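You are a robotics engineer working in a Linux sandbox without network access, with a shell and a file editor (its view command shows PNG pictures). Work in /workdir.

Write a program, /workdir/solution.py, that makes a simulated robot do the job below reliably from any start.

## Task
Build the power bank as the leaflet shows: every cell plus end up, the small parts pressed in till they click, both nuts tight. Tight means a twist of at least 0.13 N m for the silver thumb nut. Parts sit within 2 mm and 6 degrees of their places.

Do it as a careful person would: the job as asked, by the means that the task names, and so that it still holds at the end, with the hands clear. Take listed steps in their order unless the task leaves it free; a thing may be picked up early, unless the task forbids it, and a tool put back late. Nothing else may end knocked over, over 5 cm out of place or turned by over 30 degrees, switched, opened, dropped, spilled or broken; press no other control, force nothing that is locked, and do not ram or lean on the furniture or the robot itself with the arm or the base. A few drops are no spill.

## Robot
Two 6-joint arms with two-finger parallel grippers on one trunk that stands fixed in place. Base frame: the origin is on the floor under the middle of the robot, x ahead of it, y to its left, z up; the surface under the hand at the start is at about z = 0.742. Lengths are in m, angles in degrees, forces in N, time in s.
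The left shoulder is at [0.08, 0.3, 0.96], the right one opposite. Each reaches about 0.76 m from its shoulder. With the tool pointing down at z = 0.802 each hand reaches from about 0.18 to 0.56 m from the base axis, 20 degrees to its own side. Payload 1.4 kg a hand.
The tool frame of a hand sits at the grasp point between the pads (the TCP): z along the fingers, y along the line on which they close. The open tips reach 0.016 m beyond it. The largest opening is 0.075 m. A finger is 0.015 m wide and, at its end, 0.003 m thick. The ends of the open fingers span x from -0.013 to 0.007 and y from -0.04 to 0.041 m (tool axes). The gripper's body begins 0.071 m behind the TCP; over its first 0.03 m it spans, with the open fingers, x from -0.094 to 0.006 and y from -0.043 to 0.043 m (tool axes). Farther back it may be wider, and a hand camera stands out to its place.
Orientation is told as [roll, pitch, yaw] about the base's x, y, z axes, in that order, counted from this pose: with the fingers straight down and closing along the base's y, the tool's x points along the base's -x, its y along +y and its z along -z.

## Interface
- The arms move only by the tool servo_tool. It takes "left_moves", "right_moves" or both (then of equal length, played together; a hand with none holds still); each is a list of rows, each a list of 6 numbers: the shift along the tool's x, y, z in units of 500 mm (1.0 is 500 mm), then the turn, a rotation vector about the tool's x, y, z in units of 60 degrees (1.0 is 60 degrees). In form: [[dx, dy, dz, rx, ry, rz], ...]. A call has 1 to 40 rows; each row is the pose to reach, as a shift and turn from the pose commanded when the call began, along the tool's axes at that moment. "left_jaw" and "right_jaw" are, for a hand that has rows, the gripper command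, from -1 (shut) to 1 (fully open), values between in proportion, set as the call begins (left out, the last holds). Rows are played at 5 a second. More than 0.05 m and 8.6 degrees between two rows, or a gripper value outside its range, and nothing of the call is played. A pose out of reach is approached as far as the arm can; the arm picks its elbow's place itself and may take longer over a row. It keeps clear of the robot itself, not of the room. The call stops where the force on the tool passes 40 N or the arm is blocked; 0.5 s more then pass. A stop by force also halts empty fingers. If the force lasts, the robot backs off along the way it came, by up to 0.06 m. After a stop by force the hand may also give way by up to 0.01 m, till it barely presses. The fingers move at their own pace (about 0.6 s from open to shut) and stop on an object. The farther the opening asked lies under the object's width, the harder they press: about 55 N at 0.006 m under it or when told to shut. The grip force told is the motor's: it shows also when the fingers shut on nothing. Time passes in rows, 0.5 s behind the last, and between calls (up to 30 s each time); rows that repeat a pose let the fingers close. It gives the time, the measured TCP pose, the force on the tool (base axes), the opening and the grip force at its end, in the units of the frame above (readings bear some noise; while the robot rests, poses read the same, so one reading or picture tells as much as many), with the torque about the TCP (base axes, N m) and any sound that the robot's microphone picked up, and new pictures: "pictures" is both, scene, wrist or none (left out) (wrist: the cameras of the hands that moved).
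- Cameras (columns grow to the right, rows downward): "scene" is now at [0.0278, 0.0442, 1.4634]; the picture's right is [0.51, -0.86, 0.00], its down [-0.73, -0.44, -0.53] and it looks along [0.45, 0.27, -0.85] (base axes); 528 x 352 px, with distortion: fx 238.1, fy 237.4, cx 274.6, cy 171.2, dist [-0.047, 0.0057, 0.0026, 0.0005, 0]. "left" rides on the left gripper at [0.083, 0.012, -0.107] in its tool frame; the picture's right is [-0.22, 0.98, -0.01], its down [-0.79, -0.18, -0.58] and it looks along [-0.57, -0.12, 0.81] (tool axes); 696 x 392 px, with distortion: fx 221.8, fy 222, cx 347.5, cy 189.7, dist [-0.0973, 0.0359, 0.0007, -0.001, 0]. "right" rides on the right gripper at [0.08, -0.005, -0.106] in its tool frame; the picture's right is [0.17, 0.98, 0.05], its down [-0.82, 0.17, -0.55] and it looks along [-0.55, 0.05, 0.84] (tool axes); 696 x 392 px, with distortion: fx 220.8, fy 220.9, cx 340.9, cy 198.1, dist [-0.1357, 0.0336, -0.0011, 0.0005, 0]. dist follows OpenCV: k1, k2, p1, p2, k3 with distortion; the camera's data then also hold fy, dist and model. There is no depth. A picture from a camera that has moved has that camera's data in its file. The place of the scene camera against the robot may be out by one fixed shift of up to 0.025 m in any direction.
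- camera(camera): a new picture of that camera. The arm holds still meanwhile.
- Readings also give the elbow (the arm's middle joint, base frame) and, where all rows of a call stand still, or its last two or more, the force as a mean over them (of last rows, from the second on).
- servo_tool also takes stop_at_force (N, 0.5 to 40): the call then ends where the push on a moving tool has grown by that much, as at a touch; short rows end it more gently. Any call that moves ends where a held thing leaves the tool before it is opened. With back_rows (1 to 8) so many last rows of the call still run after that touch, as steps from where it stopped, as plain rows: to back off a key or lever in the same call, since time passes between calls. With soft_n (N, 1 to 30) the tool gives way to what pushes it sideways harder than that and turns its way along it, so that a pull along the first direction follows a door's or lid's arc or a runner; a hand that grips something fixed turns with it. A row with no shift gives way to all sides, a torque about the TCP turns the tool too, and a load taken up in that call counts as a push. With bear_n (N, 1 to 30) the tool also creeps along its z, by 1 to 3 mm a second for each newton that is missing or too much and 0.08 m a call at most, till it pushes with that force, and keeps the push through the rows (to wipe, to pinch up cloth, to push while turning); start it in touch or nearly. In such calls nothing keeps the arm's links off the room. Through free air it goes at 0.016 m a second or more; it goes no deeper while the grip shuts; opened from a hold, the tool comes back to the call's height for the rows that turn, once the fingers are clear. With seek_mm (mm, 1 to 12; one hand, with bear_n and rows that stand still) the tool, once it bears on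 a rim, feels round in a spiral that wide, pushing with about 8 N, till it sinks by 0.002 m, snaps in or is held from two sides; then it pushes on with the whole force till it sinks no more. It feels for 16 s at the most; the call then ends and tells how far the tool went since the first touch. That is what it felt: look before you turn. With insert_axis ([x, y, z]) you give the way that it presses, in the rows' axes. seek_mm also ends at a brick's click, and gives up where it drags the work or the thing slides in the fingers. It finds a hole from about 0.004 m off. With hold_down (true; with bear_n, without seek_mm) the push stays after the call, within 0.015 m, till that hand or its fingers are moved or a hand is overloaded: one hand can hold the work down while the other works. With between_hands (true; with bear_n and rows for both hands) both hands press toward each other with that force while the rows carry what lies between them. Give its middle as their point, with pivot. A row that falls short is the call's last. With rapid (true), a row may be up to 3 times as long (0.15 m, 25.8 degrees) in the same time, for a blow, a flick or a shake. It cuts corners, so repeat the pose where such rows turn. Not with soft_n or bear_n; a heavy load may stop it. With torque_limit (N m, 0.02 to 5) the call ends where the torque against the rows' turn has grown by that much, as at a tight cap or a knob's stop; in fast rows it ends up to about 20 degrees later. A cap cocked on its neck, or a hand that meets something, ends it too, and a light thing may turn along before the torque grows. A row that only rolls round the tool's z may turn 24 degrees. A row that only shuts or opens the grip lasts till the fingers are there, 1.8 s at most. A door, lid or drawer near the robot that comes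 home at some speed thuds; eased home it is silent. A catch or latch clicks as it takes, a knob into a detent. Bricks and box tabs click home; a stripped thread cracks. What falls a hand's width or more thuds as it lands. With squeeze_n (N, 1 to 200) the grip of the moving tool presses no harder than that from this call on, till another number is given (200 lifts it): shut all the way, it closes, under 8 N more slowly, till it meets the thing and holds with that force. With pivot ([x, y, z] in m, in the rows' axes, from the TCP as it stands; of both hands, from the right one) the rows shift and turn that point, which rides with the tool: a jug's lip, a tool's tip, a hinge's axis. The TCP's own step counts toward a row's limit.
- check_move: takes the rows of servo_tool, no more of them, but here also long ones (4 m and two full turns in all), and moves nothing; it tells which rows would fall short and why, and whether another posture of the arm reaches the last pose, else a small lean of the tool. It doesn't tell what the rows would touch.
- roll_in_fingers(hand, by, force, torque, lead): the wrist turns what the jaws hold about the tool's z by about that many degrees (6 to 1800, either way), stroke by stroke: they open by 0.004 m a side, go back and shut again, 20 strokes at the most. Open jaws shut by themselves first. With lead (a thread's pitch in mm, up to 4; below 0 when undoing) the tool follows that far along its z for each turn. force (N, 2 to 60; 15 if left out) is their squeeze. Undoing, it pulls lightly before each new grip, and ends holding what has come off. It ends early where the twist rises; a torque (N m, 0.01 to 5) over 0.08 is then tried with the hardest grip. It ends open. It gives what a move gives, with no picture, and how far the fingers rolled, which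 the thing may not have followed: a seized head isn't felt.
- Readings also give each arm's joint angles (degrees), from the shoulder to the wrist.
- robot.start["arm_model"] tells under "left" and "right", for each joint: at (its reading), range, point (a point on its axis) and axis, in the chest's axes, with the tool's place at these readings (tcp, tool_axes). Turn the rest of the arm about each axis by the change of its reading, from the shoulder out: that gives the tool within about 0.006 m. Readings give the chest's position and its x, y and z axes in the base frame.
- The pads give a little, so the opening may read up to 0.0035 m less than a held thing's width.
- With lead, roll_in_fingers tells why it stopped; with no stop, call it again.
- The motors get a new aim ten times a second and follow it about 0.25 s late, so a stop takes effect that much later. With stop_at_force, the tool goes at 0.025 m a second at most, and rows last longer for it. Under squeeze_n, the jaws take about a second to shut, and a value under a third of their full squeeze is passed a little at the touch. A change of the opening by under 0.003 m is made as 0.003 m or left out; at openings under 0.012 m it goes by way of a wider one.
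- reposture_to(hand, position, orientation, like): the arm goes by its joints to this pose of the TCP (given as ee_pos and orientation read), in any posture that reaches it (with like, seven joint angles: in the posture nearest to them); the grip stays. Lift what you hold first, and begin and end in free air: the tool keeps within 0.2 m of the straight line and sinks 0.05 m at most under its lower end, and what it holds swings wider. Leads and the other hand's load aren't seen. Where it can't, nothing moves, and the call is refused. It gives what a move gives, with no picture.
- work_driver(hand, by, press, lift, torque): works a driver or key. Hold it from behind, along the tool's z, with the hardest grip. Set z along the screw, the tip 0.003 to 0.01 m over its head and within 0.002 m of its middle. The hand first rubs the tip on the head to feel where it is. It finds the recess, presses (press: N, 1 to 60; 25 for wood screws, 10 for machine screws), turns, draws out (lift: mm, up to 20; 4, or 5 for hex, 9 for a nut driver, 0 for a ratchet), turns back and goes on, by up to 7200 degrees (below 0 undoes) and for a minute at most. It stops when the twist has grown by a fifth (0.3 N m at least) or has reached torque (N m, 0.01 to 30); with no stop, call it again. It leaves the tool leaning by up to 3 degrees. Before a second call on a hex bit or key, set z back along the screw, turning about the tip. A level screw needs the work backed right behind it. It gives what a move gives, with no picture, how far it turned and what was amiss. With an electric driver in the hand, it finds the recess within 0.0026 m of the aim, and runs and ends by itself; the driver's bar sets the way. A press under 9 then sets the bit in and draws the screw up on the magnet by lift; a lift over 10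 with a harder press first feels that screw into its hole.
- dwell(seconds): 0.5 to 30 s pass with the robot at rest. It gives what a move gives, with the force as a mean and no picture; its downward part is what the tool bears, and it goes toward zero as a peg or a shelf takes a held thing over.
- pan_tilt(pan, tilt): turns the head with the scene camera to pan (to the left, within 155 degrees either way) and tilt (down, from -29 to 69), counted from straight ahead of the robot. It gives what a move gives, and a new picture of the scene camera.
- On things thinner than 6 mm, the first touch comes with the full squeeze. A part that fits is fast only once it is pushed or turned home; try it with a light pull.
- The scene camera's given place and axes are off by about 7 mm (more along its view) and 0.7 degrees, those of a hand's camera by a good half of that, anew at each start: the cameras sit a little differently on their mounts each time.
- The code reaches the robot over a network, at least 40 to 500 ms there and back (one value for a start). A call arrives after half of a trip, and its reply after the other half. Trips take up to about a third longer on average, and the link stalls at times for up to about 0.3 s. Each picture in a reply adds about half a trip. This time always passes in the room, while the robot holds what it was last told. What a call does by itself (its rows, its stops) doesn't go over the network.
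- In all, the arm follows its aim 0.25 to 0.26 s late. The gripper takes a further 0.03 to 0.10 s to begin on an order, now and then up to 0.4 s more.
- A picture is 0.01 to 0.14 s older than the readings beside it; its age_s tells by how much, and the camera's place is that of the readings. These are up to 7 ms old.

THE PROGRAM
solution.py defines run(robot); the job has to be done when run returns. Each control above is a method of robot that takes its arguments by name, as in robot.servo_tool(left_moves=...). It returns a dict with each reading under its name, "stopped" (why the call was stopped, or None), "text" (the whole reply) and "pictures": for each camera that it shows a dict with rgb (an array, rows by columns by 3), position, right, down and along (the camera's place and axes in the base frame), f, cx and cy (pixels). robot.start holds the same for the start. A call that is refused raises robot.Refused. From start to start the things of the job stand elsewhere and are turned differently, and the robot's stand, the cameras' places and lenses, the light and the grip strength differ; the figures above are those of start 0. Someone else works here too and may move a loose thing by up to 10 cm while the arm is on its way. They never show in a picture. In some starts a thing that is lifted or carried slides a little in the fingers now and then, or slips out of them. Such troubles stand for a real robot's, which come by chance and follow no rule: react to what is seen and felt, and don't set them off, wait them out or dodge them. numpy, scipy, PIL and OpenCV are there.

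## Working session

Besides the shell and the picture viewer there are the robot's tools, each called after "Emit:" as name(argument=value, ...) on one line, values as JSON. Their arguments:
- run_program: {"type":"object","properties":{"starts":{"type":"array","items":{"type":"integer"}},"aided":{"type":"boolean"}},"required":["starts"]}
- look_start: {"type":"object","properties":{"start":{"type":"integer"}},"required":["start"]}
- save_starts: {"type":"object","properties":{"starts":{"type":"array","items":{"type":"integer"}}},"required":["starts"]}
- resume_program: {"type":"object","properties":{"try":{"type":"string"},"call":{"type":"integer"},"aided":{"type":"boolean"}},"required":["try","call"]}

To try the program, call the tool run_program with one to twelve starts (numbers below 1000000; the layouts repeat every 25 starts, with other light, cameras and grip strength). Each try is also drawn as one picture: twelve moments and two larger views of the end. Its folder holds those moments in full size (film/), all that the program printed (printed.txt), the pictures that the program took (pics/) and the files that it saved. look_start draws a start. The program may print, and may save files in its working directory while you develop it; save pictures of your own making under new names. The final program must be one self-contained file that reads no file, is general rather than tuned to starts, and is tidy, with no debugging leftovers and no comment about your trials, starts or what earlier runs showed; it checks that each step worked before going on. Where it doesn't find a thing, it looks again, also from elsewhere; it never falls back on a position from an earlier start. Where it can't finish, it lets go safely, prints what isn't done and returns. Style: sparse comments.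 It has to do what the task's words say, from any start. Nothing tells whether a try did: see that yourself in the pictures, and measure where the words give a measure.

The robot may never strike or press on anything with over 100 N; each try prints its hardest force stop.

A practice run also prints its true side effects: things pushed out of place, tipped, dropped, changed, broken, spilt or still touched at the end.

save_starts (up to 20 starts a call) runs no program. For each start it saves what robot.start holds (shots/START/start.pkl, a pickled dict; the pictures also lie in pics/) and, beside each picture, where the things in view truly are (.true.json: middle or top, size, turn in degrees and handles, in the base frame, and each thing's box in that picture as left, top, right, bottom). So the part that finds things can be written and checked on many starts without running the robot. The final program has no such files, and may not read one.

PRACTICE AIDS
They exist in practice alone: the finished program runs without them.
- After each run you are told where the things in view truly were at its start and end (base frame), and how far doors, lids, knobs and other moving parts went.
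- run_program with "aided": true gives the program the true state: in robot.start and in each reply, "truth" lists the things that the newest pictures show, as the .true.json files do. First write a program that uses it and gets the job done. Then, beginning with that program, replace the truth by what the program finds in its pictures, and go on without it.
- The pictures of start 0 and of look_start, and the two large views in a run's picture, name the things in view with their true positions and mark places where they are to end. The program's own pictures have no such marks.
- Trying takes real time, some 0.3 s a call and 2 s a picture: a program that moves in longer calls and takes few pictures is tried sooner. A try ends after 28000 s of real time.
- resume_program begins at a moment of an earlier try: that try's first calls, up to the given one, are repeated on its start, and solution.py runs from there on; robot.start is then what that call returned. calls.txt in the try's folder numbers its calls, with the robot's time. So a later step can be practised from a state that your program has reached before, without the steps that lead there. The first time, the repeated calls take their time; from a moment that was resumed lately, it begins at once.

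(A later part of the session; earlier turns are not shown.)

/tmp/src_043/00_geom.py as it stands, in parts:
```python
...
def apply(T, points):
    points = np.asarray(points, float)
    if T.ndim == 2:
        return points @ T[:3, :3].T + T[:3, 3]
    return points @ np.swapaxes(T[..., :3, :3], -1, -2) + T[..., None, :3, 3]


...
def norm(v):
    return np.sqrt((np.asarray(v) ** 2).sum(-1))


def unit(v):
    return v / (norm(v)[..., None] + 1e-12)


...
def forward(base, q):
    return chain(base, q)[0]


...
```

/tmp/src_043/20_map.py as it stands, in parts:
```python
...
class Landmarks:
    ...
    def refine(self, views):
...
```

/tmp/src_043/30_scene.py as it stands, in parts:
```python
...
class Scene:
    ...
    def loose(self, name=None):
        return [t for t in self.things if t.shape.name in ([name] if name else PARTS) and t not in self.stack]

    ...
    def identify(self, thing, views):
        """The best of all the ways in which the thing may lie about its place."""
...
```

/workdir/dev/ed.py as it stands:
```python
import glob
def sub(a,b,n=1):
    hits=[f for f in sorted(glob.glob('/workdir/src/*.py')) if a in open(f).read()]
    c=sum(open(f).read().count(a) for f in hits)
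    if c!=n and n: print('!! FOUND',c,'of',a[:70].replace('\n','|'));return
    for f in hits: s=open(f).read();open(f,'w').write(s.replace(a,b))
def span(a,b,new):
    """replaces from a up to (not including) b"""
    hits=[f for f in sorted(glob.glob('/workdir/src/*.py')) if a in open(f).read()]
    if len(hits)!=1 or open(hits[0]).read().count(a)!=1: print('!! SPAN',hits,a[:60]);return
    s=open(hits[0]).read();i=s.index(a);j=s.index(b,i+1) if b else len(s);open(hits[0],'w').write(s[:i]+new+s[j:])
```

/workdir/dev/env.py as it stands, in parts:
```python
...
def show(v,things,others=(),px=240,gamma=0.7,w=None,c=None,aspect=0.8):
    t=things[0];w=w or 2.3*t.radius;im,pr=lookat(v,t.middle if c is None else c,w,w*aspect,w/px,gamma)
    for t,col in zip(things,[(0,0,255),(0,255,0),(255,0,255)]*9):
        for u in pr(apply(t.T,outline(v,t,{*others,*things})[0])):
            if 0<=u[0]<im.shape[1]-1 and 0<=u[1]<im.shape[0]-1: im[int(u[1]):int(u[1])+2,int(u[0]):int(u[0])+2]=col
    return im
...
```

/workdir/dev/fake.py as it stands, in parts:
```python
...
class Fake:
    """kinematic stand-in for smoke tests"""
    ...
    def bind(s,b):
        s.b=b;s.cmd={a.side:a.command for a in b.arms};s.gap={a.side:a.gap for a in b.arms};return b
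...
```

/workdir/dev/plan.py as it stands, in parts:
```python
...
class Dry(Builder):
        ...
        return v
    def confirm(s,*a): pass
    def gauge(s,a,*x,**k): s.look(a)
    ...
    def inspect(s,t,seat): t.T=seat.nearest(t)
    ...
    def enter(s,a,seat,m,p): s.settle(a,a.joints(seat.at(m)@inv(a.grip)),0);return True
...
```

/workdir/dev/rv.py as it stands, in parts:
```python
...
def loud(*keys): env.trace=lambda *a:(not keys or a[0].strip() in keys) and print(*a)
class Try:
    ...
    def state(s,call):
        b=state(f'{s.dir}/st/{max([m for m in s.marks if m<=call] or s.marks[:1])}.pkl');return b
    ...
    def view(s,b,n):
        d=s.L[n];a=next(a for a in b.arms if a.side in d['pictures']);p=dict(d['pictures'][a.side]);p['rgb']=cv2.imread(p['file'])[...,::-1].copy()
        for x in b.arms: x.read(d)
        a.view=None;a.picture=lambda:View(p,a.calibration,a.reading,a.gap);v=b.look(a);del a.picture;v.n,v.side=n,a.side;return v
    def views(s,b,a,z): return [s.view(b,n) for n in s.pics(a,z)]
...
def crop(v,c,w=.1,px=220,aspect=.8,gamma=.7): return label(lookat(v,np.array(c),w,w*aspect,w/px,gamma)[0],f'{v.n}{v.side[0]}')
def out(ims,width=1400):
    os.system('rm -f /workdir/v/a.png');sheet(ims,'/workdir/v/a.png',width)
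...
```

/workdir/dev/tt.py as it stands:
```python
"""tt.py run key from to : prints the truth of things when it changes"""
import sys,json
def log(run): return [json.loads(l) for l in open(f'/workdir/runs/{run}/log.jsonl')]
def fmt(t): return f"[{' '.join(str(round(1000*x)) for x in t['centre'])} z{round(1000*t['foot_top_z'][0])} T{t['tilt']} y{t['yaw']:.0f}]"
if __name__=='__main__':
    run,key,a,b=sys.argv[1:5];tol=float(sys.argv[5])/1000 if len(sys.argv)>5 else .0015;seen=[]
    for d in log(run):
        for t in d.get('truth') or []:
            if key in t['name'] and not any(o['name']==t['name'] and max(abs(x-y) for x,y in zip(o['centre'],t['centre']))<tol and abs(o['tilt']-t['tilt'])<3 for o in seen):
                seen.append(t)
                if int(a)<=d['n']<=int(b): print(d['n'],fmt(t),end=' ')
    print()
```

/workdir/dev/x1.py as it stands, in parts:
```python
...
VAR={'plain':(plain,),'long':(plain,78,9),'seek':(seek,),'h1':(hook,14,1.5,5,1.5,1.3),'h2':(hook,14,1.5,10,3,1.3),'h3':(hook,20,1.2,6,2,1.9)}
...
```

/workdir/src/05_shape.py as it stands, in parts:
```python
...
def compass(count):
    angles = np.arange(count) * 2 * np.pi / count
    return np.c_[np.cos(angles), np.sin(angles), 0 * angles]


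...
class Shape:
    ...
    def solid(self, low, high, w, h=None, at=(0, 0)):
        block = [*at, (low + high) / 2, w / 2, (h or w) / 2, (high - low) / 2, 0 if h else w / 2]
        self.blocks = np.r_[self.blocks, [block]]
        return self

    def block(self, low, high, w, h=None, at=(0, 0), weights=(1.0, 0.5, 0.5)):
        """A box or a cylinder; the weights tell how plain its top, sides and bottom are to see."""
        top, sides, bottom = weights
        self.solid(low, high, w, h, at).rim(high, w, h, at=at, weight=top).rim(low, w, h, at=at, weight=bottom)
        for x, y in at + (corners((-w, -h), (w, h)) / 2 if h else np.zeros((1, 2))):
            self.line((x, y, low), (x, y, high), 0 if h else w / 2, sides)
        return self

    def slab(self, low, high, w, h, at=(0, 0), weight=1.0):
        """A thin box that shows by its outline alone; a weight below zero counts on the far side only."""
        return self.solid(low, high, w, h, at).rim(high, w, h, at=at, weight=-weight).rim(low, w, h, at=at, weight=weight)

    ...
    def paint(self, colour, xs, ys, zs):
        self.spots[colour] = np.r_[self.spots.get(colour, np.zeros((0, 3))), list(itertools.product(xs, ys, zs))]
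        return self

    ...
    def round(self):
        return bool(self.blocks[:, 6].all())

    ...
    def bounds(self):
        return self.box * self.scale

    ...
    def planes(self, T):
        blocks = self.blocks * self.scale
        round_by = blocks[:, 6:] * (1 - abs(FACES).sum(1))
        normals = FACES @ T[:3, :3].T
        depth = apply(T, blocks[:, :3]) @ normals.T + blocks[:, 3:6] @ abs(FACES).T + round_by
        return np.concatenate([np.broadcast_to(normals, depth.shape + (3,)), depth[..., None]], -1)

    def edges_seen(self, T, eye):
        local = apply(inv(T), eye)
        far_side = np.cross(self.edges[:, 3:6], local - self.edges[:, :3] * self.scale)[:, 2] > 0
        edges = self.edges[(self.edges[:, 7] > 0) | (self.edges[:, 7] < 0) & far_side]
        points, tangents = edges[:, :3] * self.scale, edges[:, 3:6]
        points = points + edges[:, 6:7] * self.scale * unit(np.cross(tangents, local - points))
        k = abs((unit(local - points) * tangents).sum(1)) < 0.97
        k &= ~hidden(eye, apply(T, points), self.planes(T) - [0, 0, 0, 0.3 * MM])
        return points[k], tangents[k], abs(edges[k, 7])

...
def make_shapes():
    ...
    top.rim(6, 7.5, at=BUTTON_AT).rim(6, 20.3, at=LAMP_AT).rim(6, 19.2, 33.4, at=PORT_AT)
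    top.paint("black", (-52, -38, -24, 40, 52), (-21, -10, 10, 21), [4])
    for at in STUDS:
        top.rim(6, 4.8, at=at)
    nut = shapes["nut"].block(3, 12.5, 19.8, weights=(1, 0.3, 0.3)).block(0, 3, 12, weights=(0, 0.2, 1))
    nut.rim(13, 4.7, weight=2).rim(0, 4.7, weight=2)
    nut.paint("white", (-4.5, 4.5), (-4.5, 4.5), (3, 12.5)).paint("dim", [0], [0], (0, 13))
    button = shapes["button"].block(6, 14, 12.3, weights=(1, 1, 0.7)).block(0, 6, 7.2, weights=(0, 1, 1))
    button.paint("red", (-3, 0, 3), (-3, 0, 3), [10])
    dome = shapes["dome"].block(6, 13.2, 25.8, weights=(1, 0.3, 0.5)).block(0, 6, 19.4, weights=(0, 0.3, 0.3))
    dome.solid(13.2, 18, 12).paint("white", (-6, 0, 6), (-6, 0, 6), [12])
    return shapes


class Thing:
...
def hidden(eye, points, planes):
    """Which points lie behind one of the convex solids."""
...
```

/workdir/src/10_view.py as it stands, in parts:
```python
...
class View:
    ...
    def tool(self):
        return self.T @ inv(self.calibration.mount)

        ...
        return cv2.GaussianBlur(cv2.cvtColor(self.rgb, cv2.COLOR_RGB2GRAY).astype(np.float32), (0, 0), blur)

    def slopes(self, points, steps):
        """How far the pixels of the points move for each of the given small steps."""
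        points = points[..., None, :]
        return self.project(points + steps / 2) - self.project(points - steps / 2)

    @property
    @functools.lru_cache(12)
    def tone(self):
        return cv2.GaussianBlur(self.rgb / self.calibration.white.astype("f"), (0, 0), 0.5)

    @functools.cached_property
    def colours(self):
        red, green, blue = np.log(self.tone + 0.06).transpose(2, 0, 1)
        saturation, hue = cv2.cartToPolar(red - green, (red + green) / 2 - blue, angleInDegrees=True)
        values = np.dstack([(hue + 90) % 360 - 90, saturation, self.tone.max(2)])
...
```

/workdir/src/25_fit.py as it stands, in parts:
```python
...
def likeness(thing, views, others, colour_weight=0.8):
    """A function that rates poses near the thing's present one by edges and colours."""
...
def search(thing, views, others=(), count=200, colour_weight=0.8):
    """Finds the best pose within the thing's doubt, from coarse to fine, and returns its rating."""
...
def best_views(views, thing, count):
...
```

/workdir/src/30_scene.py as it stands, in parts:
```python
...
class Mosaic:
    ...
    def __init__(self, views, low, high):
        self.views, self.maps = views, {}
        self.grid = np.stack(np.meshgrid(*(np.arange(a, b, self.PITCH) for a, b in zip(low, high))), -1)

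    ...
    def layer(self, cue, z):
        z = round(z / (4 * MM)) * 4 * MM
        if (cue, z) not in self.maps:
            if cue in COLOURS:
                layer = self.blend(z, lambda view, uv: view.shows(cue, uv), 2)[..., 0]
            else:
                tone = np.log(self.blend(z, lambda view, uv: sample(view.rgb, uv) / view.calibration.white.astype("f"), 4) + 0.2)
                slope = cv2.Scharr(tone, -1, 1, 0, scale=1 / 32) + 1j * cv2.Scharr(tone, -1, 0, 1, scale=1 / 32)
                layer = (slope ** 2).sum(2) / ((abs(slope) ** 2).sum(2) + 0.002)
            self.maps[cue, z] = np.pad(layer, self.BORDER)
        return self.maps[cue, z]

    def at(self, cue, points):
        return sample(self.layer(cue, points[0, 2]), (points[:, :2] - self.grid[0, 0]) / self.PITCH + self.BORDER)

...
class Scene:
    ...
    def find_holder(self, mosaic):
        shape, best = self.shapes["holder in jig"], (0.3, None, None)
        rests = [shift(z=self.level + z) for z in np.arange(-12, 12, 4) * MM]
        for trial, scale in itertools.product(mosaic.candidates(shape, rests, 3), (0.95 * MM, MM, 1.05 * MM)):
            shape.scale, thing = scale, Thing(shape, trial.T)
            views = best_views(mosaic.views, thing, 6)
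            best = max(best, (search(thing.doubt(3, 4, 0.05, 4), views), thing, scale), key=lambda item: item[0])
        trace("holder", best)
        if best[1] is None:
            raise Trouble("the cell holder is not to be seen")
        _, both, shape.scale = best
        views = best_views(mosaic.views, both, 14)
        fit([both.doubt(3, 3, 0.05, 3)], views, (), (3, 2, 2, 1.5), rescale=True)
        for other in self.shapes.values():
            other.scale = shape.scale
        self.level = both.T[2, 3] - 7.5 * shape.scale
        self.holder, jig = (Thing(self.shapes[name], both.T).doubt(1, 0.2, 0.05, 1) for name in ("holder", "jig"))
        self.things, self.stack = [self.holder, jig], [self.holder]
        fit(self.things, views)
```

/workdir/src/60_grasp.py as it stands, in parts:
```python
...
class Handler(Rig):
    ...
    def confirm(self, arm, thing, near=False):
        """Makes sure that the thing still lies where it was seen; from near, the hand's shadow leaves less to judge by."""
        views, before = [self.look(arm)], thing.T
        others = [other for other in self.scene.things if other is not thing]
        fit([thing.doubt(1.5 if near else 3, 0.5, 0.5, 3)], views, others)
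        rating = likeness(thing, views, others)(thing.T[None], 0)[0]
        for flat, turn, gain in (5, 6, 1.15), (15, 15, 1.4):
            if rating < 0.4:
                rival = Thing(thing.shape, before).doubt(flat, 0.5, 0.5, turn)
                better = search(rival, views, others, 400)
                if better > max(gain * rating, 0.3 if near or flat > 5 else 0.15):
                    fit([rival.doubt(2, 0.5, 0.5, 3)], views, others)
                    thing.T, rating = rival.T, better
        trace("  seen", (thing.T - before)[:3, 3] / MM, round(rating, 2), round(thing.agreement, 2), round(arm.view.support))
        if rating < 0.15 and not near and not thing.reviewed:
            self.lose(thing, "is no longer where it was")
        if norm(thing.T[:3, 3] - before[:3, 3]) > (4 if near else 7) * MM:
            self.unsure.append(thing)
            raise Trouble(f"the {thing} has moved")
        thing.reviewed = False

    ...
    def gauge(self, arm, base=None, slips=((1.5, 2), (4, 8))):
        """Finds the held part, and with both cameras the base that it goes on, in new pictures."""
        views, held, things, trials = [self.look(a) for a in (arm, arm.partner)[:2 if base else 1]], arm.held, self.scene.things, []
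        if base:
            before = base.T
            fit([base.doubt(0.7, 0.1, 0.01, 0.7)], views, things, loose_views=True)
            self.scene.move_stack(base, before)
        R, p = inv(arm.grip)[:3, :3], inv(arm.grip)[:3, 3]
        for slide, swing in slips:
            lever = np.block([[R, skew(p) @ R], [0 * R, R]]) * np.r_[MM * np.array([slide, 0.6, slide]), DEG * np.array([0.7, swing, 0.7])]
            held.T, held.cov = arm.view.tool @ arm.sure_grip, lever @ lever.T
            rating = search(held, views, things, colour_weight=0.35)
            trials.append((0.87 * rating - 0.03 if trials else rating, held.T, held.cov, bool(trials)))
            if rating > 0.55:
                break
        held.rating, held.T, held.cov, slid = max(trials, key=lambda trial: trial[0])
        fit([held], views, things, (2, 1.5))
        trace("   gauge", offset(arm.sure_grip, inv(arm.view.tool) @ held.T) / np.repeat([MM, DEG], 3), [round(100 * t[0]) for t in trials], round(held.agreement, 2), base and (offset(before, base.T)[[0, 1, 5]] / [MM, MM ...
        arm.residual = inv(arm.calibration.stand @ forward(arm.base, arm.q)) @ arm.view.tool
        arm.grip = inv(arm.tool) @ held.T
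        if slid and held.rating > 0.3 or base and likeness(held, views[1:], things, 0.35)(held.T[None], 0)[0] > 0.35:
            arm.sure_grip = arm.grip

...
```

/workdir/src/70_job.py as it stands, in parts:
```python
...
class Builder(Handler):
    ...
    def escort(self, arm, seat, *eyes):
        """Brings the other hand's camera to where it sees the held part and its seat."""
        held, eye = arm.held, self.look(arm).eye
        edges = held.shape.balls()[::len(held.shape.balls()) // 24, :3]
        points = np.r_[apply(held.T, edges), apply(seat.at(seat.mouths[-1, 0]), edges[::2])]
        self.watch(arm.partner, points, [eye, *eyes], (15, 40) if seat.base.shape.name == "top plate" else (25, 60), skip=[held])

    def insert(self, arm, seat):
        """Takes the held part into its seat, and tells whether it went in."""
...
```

```bash
cd /workdir && sed -i 's/def confirm(s,\*a): pass/def confirm(s,*a,**k): pass/' dev/plan.py && cat > /tmp/a.py <<'E'
import sys;sys.path.insert(0,'/workdir/dev')
from rv import *
from fake import Fake
import x1
loud('gauge','inspect','seen')
for run,c,ns in(('043.1',2932,(2938,2939)),('043.2',1265,(1272,1273)),('043.1',2489,(2495,2496)),('043.1',2489,(2527,2528)),('043.2',1207,(1212,1213))):
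    r=Try(run);b=r.state(c);a=next(a for a in b.arms if a.held)
    for n in ns: r.view(b,n)
    b.gauge(a,b.seat.base)
    f=Fake();f.bind(b)
    for o in [b]+b.arms: o.robot=f
    for x in b.arms: x.aim=x.reading;f.cmd[x.side]=x.command=forward(x.base,x.aim)
    t0=time.time();b.escort(a,b.seat);e=(a.partner.tool@a.partner.calibration.mount)[:3,3]-a.held.middle;print('  escort',round(norm(e),2),unit(e)@a.tool[:3,:3],round(time.time()-t0,1))
b.focus=b.seat.base
for v in('h1','long'): list(x1.VAR[v][0](b,a,b.seat.at(.006),*x1.VAR[v][1:]))
b.enter(a,b.seat,.006,.0003)
for run,c,ns,name in(('043.1',2958,(2957,2958),'dome'),('043.1',2654,(2653,2654),'button'),('043.1',2671,(2670,2671),'button'),('043.2',1241,(1240,1241),'button'),('043.2',594,(593,594),'port block')):
    r=Try(run);b=r.state(c)
    for n in ns: r.view(b,n)
    t=b.scene.loose(name)[0];b.inspect(t,b.seat)
b.confirm(b.arms[1],t)
E
python /tmp/a.py 2>&1 | sed 's/array//;s/  */ /g'; python -m pyflakes --version
```

```text
 gauge [ 10.12 -2.64 -8.81 -6.32 -22.77 -0.63] [39, 40] 0.62 (([ 0.39, -0.36, -0.3 ]), 0.69, [63, 70], np.float64(0.35))
 escort 0.35 [ 0.31 0.63 -0.71] 0.1
 gauge [-0.03 -0.34 0.47 -3. -0.26 -0.19] [56] 0.74 (([ 0.22, -0.06, 0.18]), 0.55, [35, 65], np.float64(0.18))
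 escort 0.18 [ 0.85 0.52 -0.12] 0.2
 gauge [-1.38 -0.17 0.77 -0.79 2.23 0.11] [41, 33] 0.67 (([-0.3 , 0.57, -0.14]), 0.82, [15, 26], np.float64(0.26))
 escort 0.26 [-0.59 -0.72 -0.36] 0.1
 gauge [-1.2 -0.42 1.43 -0.59 0.76 0.99] [26, 19] 0.64 (([-0.47, 0.43, -0.12]), 0.78, [15, 20], np.float64(0.26))
 escort 0.36 [-0.86 -0.39 -0.33] 0.2
 gauge [-1.38 0.22 0.91 -0.13 -2.05 0.11] [46, 38] 0.72 (([-0.56, 0.11, -0.13]), 0.87, [22, 25], np.float64(0.2))
 escort 0.16 [-0.68 0.71 0.19] 0.7
 gauge [ 0. -0. 0. 0. -0. 0.] [0, -3] 0.0 (([0., 0., 0.]), 0.0, [4, 0], np.float64(0.16))
 inspect dome [-0.6 -0.52 1.71 -1. -2.29 1.02] [53, 51, 43] 0.53 0.62
 inspect button [ 4.35 2.28 5.63 1.65 -0.28 -4.5 ] [44, 44, 45] 0.45 0.71
 inspect button [ 3.63 1. 5.95 -2.19 2.42 1.28] [36, 49, 40] 0.49 0.83
 inspect button [ 0.21 0.22 0.98 -1.34 -1.34 -0.24] [68, 66, 55] 0.68 0.79
 inspect port block [-1.32 -0.16 0.88 0.53 0.14 0.69] [58, 56, 47] 0.58 0.85
 seen [-0.03 0.25 -0.28] 0.48 0.87 171
python3.13: No module named pyflakes
```

```bash
cd /workdir && cat > /tmp/a.py <<'E'
import sys;sys.path.insert(0,'/workdir/dev')
from rv import *
ims=[];r=Try('043.1');b=r.state(2932);a=next(a for a in b.arms if a.held);g=a.grip
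V=[r.view(b,n) for n in(2938,2939)];b.gauge(a,b.seat.base)
print(g[:3,3]/MM,a.grip[:3,3]/MM,[unit(v.eye-a.held.middle) for v in V])
for v in V: ims+=[crop(v,a.held.middle,.07,232,1,.9),show(v,[a.held,Thing(a.held.shape,a.tool@g)][:1],b.scene.things,232,.9,w=.07,aspect=1)]
b=r.state(2958);V=[r.view(b,n) for n in(2957,2958)];t=b.scene.loose('dome')[0];b.inspect(t,b.seat)
for v in V: ims.append(show(v,[t],b.scene.things,232,.9,w=.06,aspect=1))
out(ims,1420)
E
python /tmp/a.py
```

```text
[15.56  0.1  21.82] [12.18 -0.06 35.07] [array([-0.02, -0.89,  0.45]), array([-0.63, -0.66,  0.41])]
```

View /workdir/v/a.png

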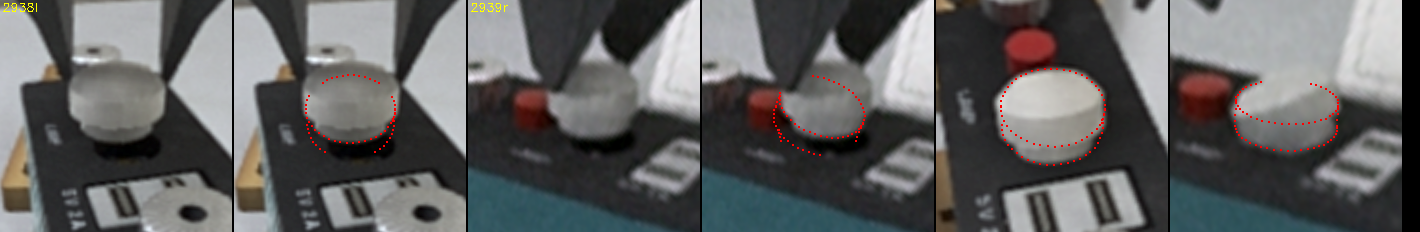

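```bash
cd /workdir && python - <<'E'
import sys;sys.path.insert(0,'/workdir/dev')
from ed import *
span('    button.paint("red"','    return shapes','''    button.paint("red", (-3.5, 3.5), (-3.5, 3.5), (8, 12)).paint("red", (-1.5, 1.5), (-1.5, 1.5), [2])
    dome = shapes["dome"].block(6, 13.2, 25.8, weights=(0.8, 1, 0.8)).block(0, 6, 19.4, weights=(0, 1, 1)).cap(13.2, 18, 25.8)
    dome.paint("white", (-7, 0, 7), (-7, 0, 7), [12]).paint("white", (-5, 5), (-5, 5), [3])
''')
sub('''    def slab(self''','''    def cap(self, low, high, w):
        """The top of a ball, whose outline is that of short rods through its centre."""
        radius = (w * w / 4 / (high - low) + high - low) / 2
        self.edges = np.r_[self.edges, [(0, 0, high - radius, *way, radius, 1) for way in compass(30)]]
        self.tags += [("cap",)] * (len(self.edges) - len(self.tags))  # dev
        return self.solid(low, high, 0.4 * w).solid(low, (low + high) / 2, 0.8 * w)

    def slab(self''')
sub('''        k &= ~hidden(eye, apply(T, points), self.planes(T) - [0, 0, 0, 0.3 * MM])
''','''        k &= (points[:, 2] > self.bounds()[0, 2] - MM) & (norm(points[:, :2]) * self.round < self.bounds()[1, 0] + 0.1 * MM)
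        k &= ~hidden(eye, apply(T, points), self.planes(T) - [0, 0, 0, 0.3 * MM])
''')
sub('search(held, views, things, colour_weight=0.35)','search(held, views, things, colour_weight=0.6)');sub('likeness(held, views[1:], things, 0.35)','likeness(held, views[1:], things, 0.6)')
E
sed -i 's/^ims=\[\];r=/loud("gauge","inspect","seen");ims=[];r=/; s/^out(ims,1420)//' /tmp/a.py; cat >> /tmp/a.py <<'E'
for c,n in((2787,2804),(2819,2826),(2871,2878),(2972,2975)):
    b=r.state(c);t=b.scene.loose('dome')[0];v=r.view(b,n)
    try: b.confirm(b.arms[0],t,True)
    except Trouble as e: print(e)
    ims.append(show(v,[t],b.scene.things,232,.9,w=.06,aspect=.7))
for run in('043.1','043.2','043.4','043.7'):
    r=Try(run);b=r.state(0);V=r.views(b,2,r.marks[0]);sc=b.scene
    for n in('dome','button'):
        t=sc.loose(n)[0];loud('lies');sc.identify(sc.refine(t,best_views(V,t,7)),best_views(V,t,7))
out(ims,1420)
E
python /tmp/a.py 2>&1 | sed 's/array//;s/  */ /g'
```

```text
 gauge [ 2.4 -0.48 -1.7 0.95 1.22 -0.57] [54, 44] 0.76 (([ 0.38, -0.35, -0.3 ]), 0.69, [64, 81], np.float64(0.34))
[15.56 0.1 21.82] [14.57 0.21 24.62] [([-0.02, -0.91, 0.42]), array([-0.64, -0.66, 0.4 ])]
 inspect dome [-0.37 -0.71 1.55 -1.39 -1.04 -0.14] [57, 54, 46] 0.57 0.67
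 seen [-1.67 0.64 0.29] 0.12 0.65 42
 seen [-0.75 -0.04 0.34] 0.13 0.7 46
 seen [ 9. -1.2 1.54] 0.34 0.45 61
the dome has moved
 seen [ 1.41 -0.92 1.52] 0.39 0.26 151
 lies dome [(1, 47, 141), (1, 10, -51), (-1, 9, -86)]
 lies button [(1, 63, 151), (1, 13, -24), (-1, 47, 91), (0, 15, -24), (0, 20, -6)]
 lies dome [(1, 63, 197), (1, 13, -30), (-1, 9, -83)]
 lies button [(1, 44, 89), (1, 12, -30), (-1, 32, 35), (0, 20, -7), (0, 10, -40)]
 lies dome [(1, 56, 166), (1, 12, -35), (-1, 42, 125)]
 lies button [(1, 49, 104), (1, 12, -28), (-1, 30, 27), (0, 9, -46), (0, 9, -42)]
 lies dome [(1, 63, 186), (1, 14, -27), (-1, 43, 127)]
 lies button [(1, 45, 86), (1, 13, -23), (-1, 41, 67), (0, 22, 0), (0, 8, -49)]
```

View /workdir/v/a.png

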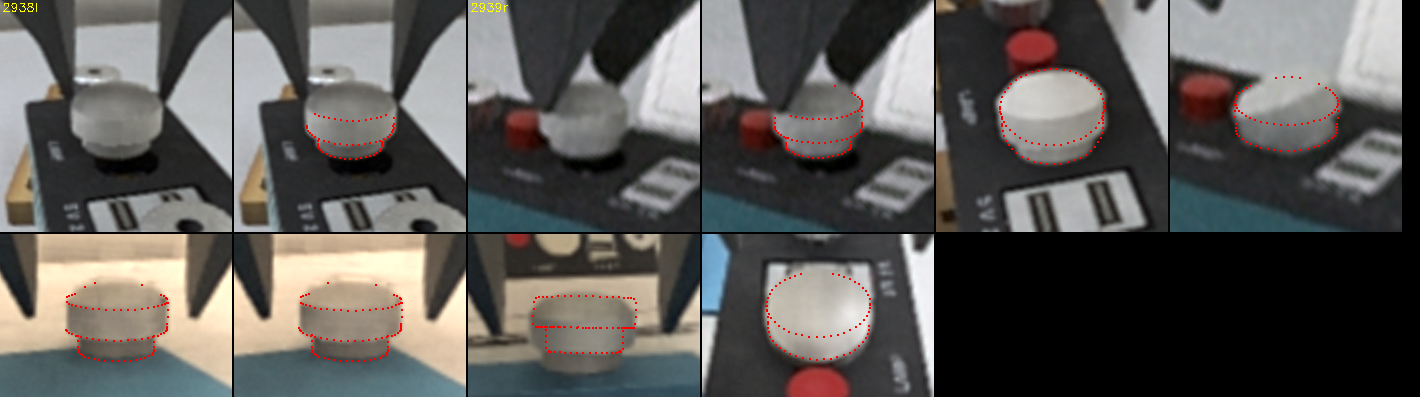

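```bash
cd /workdir && python - <<'E'
import sys;sys.path.insert(0,'/workdir/dev')
from ed import *
sub('0.4 * w).solid(low, (low + high) / 2, 0.8 * w)','0.22 * w).solid(low, (low + high) / 2, 0.72 * w)')
sub('.cap(13.2, 18, 25.8)','.cap(13.2, 18.3, 25.8)')
sub('''        for flat, turn, gain in (5, 6, 1.15), (15, 15, 1.4):
            if rating < 0.4:''','''        for flat, turn, gain, least in [(5, 6, 1.15, 0.15), (15, 15, 1.4, 0.3)][:0 if near else 1 if thing.reviewed else 2]:
            if rating < 0.4:''')
sub('max(gain * rating, 0.3 if near or flat > 5 else 0.15)','max(gain * rating, least)')
E
cat solution.py
```

```text
import sys
sys.path.insert(0, '/workdir/dev')
import x1
def run(robot): x1.run(robot)
```

Emit:
run_program(starts=[0,3,5,6,10,12,15,17,19,20,22,23], aided=true)

```text
start 0: the simulator could not run this start; take another

start 3: the simulator could not run this start; take another

start 5: the simulator could not run this start; take another

start 6: the simulator could not run this start; take another

start 10: the simulator could not run this start; take another

start 12: the simulator could not run this start; take another

start 15: the simulator could not run this start; take another

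start 17: the simulator could not run this start; take another

start 19: the simulator could not run this start; take another

start 20: the simulator could not run this start; take another

start 22: the simulator could not run this start; take another

start 23: the simulator could not run this start; take another
```

```bash
cd /workdir; ls runs | tail -5; ls runs/045* 2>/dev/null | head; free -m; ps aux --sort=-rss | head -5 | cut -c1-200; tail -3 runs/index.txt | cut -c1-100
```

```text
045_start3
045_start5
045_start6
index.txt
off
runs/045_start0:
log.jsonl
pics
printed.txt
solution.py
st
trace.txt

runs/045_start10:
log.jsonl
               total        used        free      shared  buff/cache   available
Mem:            3984         352        3661          13         190        3632
Swap:              0           0           0
USER       PID %CPU %MEM    VSZ   RSS TTY      STAT START   TIME COMMAND
root         1  0.3  0.3  66252 14060 ?        S<Ll 12:11   2:11 /process_api --firecracker-init --addr 0.0.0.0:2024 --max-ws-buffer-size 32768 --block-local-connections --log-vsock-port 5002 --contro
agent    17557  0.0  0.1   7112  4204 ?        R    23:21   0:00 ps aux --sort=-rss
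agent    17548  0.0  0.0   6172  3392 ?        S    23:21   0:00 bash /dev/fd/3
["/workdir/runs/045_start17/st/45.pkl", [0.2, -6.0, 0.0, 104.1, 70.2, 89.6, -0.5, -48.5, -5.9, 0.0, 
["/workdir/runs/045_start3/st/45.pkl", [-39.7, -5.0, 0.0, 103.4, 70.8, 89.6, -0.4, -6.2, -5.1, 0.0, 
["/workdir/runs/045_start15/st/45.pkl", [-12.2, -5.6, 0.0, 104.0, 70.5, 89.6, 0.0, -31.5, -5.6, 0.0,
```

```bash
cd /workdir && for d in runs/045_*; do echo $d $(wc -l < $d/log.jsonl) $(date -r $d/solution.py +%T) $(date -r $d/log.jsonl +%T) $(date -r $d/trace.txt +%T) $(tail -1 $d/trace.txt | cut -c1-70) "|" $(head -c 100 $d/printed.txt); done; dmesg 2>/dev/null | tail -3 | cut -c1-160; ls -la runs/045_start3/st runs/043_start2/st | head -8
```

```text
runs/045_start0 46 22:11:46 22:12:42 23:18:17 45 found [(contact plate, 58)] |
runs/045_start10 46 22:11:46 22:12:40 23:20:51 45 ADV 0 contact plate t 81 cpu 481 |
runs/045_start12 46 22:11:10 22:12:08 23:20:37 45 ADV 0 contact plate t 87 cpu 420 |
runs/045_start15 46 22:11:28 22:12:18 23:21:01 45 ADV 0 contact plate t 68 cpu 418 |
runs/045_start17 46 22:11:46 22:12:36 23:20:55 45 ADV 0 contact plate t 69 cpu 456 |
runs/045_start19 46 22:11:10 22:11:59 22:15:00 45 found [(lamp chip, 59)] |
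runs/045_start20 46 22:11:27 22:12:18 23:20:47 45 ADV 0 contact plate t 69 cpu 426 |
runs/045_start22 46 22:11:10 22:12:00 23:20:16 45 ADV 0 contact plate t 66 cpu 428 |
runs/045_start23 46 22:11:10 22:11:57 23:19:58 45 ADV 0 contact plate t 64 cpu 431 |
runs/045_start3 46 22:11:45 22:12:36 23:20:59 45 ADV 0 contact plate t 65 cpu 459 |
runs/045_start5 46 22:11:28 22:12:17 23:20:41 45 ADV 0 contact plate t 64 cpu 422 |
runs/045_start6 46 22:11:28 22:12:25 23:20:48 45 ADV 0 contact plate t 78 cpu 429 |
runs/043_start2/st:
total 160020
drwxr-xr-x 2 agent agent    4096 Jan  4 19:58 .
drwxr-xr-x 5 agent agent    4096 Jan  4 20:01 ..
-rw-r--r-- 1 agent agent 3088765 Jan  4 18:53 100.pkl
-rw-r--r-- 1 agent agent 3089516 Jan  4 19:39 1017.pkl
-rw-r--r-- 1 agent agent 3086909 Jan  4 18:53 108.pkl
-rw-r--r-- 1 agent agent 3089673 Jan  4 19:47 1086.pkl
```

```bash
cd /workdir && sed -n 64,106p src/20_map.py && python - <<'E'
import sys;sys.path.insert(0,'/workdir/dev')
from ed import *
sub('''            self.maps[cue, z] = np.pad(layer, self.BORDER)
        return self.maps[cue, z]''','''            self.maps[cue, z] = np.pad(layer, self.BORDER)
            if len(self.maps) > 30:
                self.maps.popitem(last=False)
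        self.maps.move_to_end((cue, z))
        return self.maps[cue, z]''')
sub('self.views, self.maps = views, {}','self.views, self.maps = views, collections.OrderedDict()')
sub('@functools.lru_cache(12)','@functools.lru_cache(8)')
sub('views = best_views(mosaic.views, both, 14)','mosaic.maps.clear()\n        views = best_views(mosaic.views, both, 14)')
E
python dev/mem.py 045.3
```

```text
def table_features(view, level):
    """SIFT features of the view as it would look from straight above."""
    height, pitch = view.eye[2] - level, 1.4 * MM
    span = np.arange(-1.9 * height, 1.9 * height, pitch)
    grid = np.stack(np.broadcast_arrays(span, span[:, None], -height), -1) + view.eye
    uv = view.project(grid)
    usable = ((view.room(uv) > 4) & (norm(grid - view.eye) < 2.15 * height)).astype(np.uint8)
    x, y, w, h = cv2.boundingRect(usable)
    crop = np.s_[y:y + h, x:x + w]
    flat = sample(cv2.cvtColor(view.rgb, cv2.COLOR_RGB2GRAY), uv[crop], cv2.INTER_CUBIC)
    flat = cv2.convertScaleAbs(flat, alpha=140 / max(np.median(flat[usable[crop] > 0]), 20))
    finder = cv2.SIFT_create(600, contrastThreshold=0.02, enable_precise_upscale=True)
    keys, codes = finder.detectAndCompute(flat, usable[crop])
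    if len(keys) < 10:
        return None
    points = grid[y, x] + pitch * np.array([(*key.pt, 0) for key in keys])
    return points, unit(codes), np.array([key.angle for key in keys]) * DEG, view.lens.rays(view.project(points))


def rough_alignment(views):
    """Calibrates the arms from features on the table, and returns the table's height."""
    features = [table_features(view, TABLE_GUESS) for view in views]
    seen_in, rays, points = [], [], []
    for (i, a), (j, b) in itertools.combinations([item for item in enumerate(features) if item[1]], 2):
        cost = 2 - 2 * a[1] @ b[1].T
        cost[(norm(a[0][:, None] - b[0]) > 0.14) | (abs(wrap(a[2][:, None] - b[2])) > 30 * DEG)] = 2
        best, ranked = cost.argmin(1), np.partition(cost, 1, axis=1)
        mine = np.flatnonzero((cost.argmin(0)[best] == np.arange(len(best)))
                              & (ranked[:, 0] < np.minimum(0.55 * ranked[:, 1], 0.15)))
        if len(mine) < 8:
            continue
        agree = cv2.estimateAffine2D(a[0][mine, :2] / MM, b[0][best[mine], :2] / MM, ransacReprojThreshold=8)[1]
        for k in mine[agree.ravel() > 0] if agree.sum() >= 8 else []:
            seen_in += [i, j]
            rays += [a[3][k], b[3][best[k]]]
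            points.append((a[0][k] + b[0][best[k]]) / 2)
    if len(points) < 100:
        raise Trouble("the hand cameras see too little of the table")
    sightings = np.array(seen_in), np.arange(len(rays)) // 2, np.array(rays)
    points, _, pixels = adjust(views, np.array(points), sightings, (30, 15, 8, 4, 2, 1, 1, 0.5, 0.5, 0.5))
    heights = points[pixels[::2] < 0.7, 2]
    return np.percentile(heights[abs(heights - TABLE_GUESS) < 0.035], 25)

base 40
{'survey>picture': [64, 15], '__init__>rough_alignment': [209, 168], '__init__>add_landmarks>extend': [157, 350], '__init__>add_landmarks>refine': [157, 81], 'find_holder>candidates': [191, 285], 'find_holder>search': [236, 45], 'find_holder>fit': [236, 153], 'find_parts>candidates': [244, 1373]}
end 244 51.722196762 [nut, nut, pink cell]
{'choose_grasp>strain': [244, 5], 'choose_grasp>crowding': [245, 9], 'choose_stopover>ease': [245, 106], 'choose_stopover>choose_grasp': [245, 172], 'watch>distance': [296, 3], 'watch>inside': [245, 2], 'watch>hidden': [245, 2]}
```

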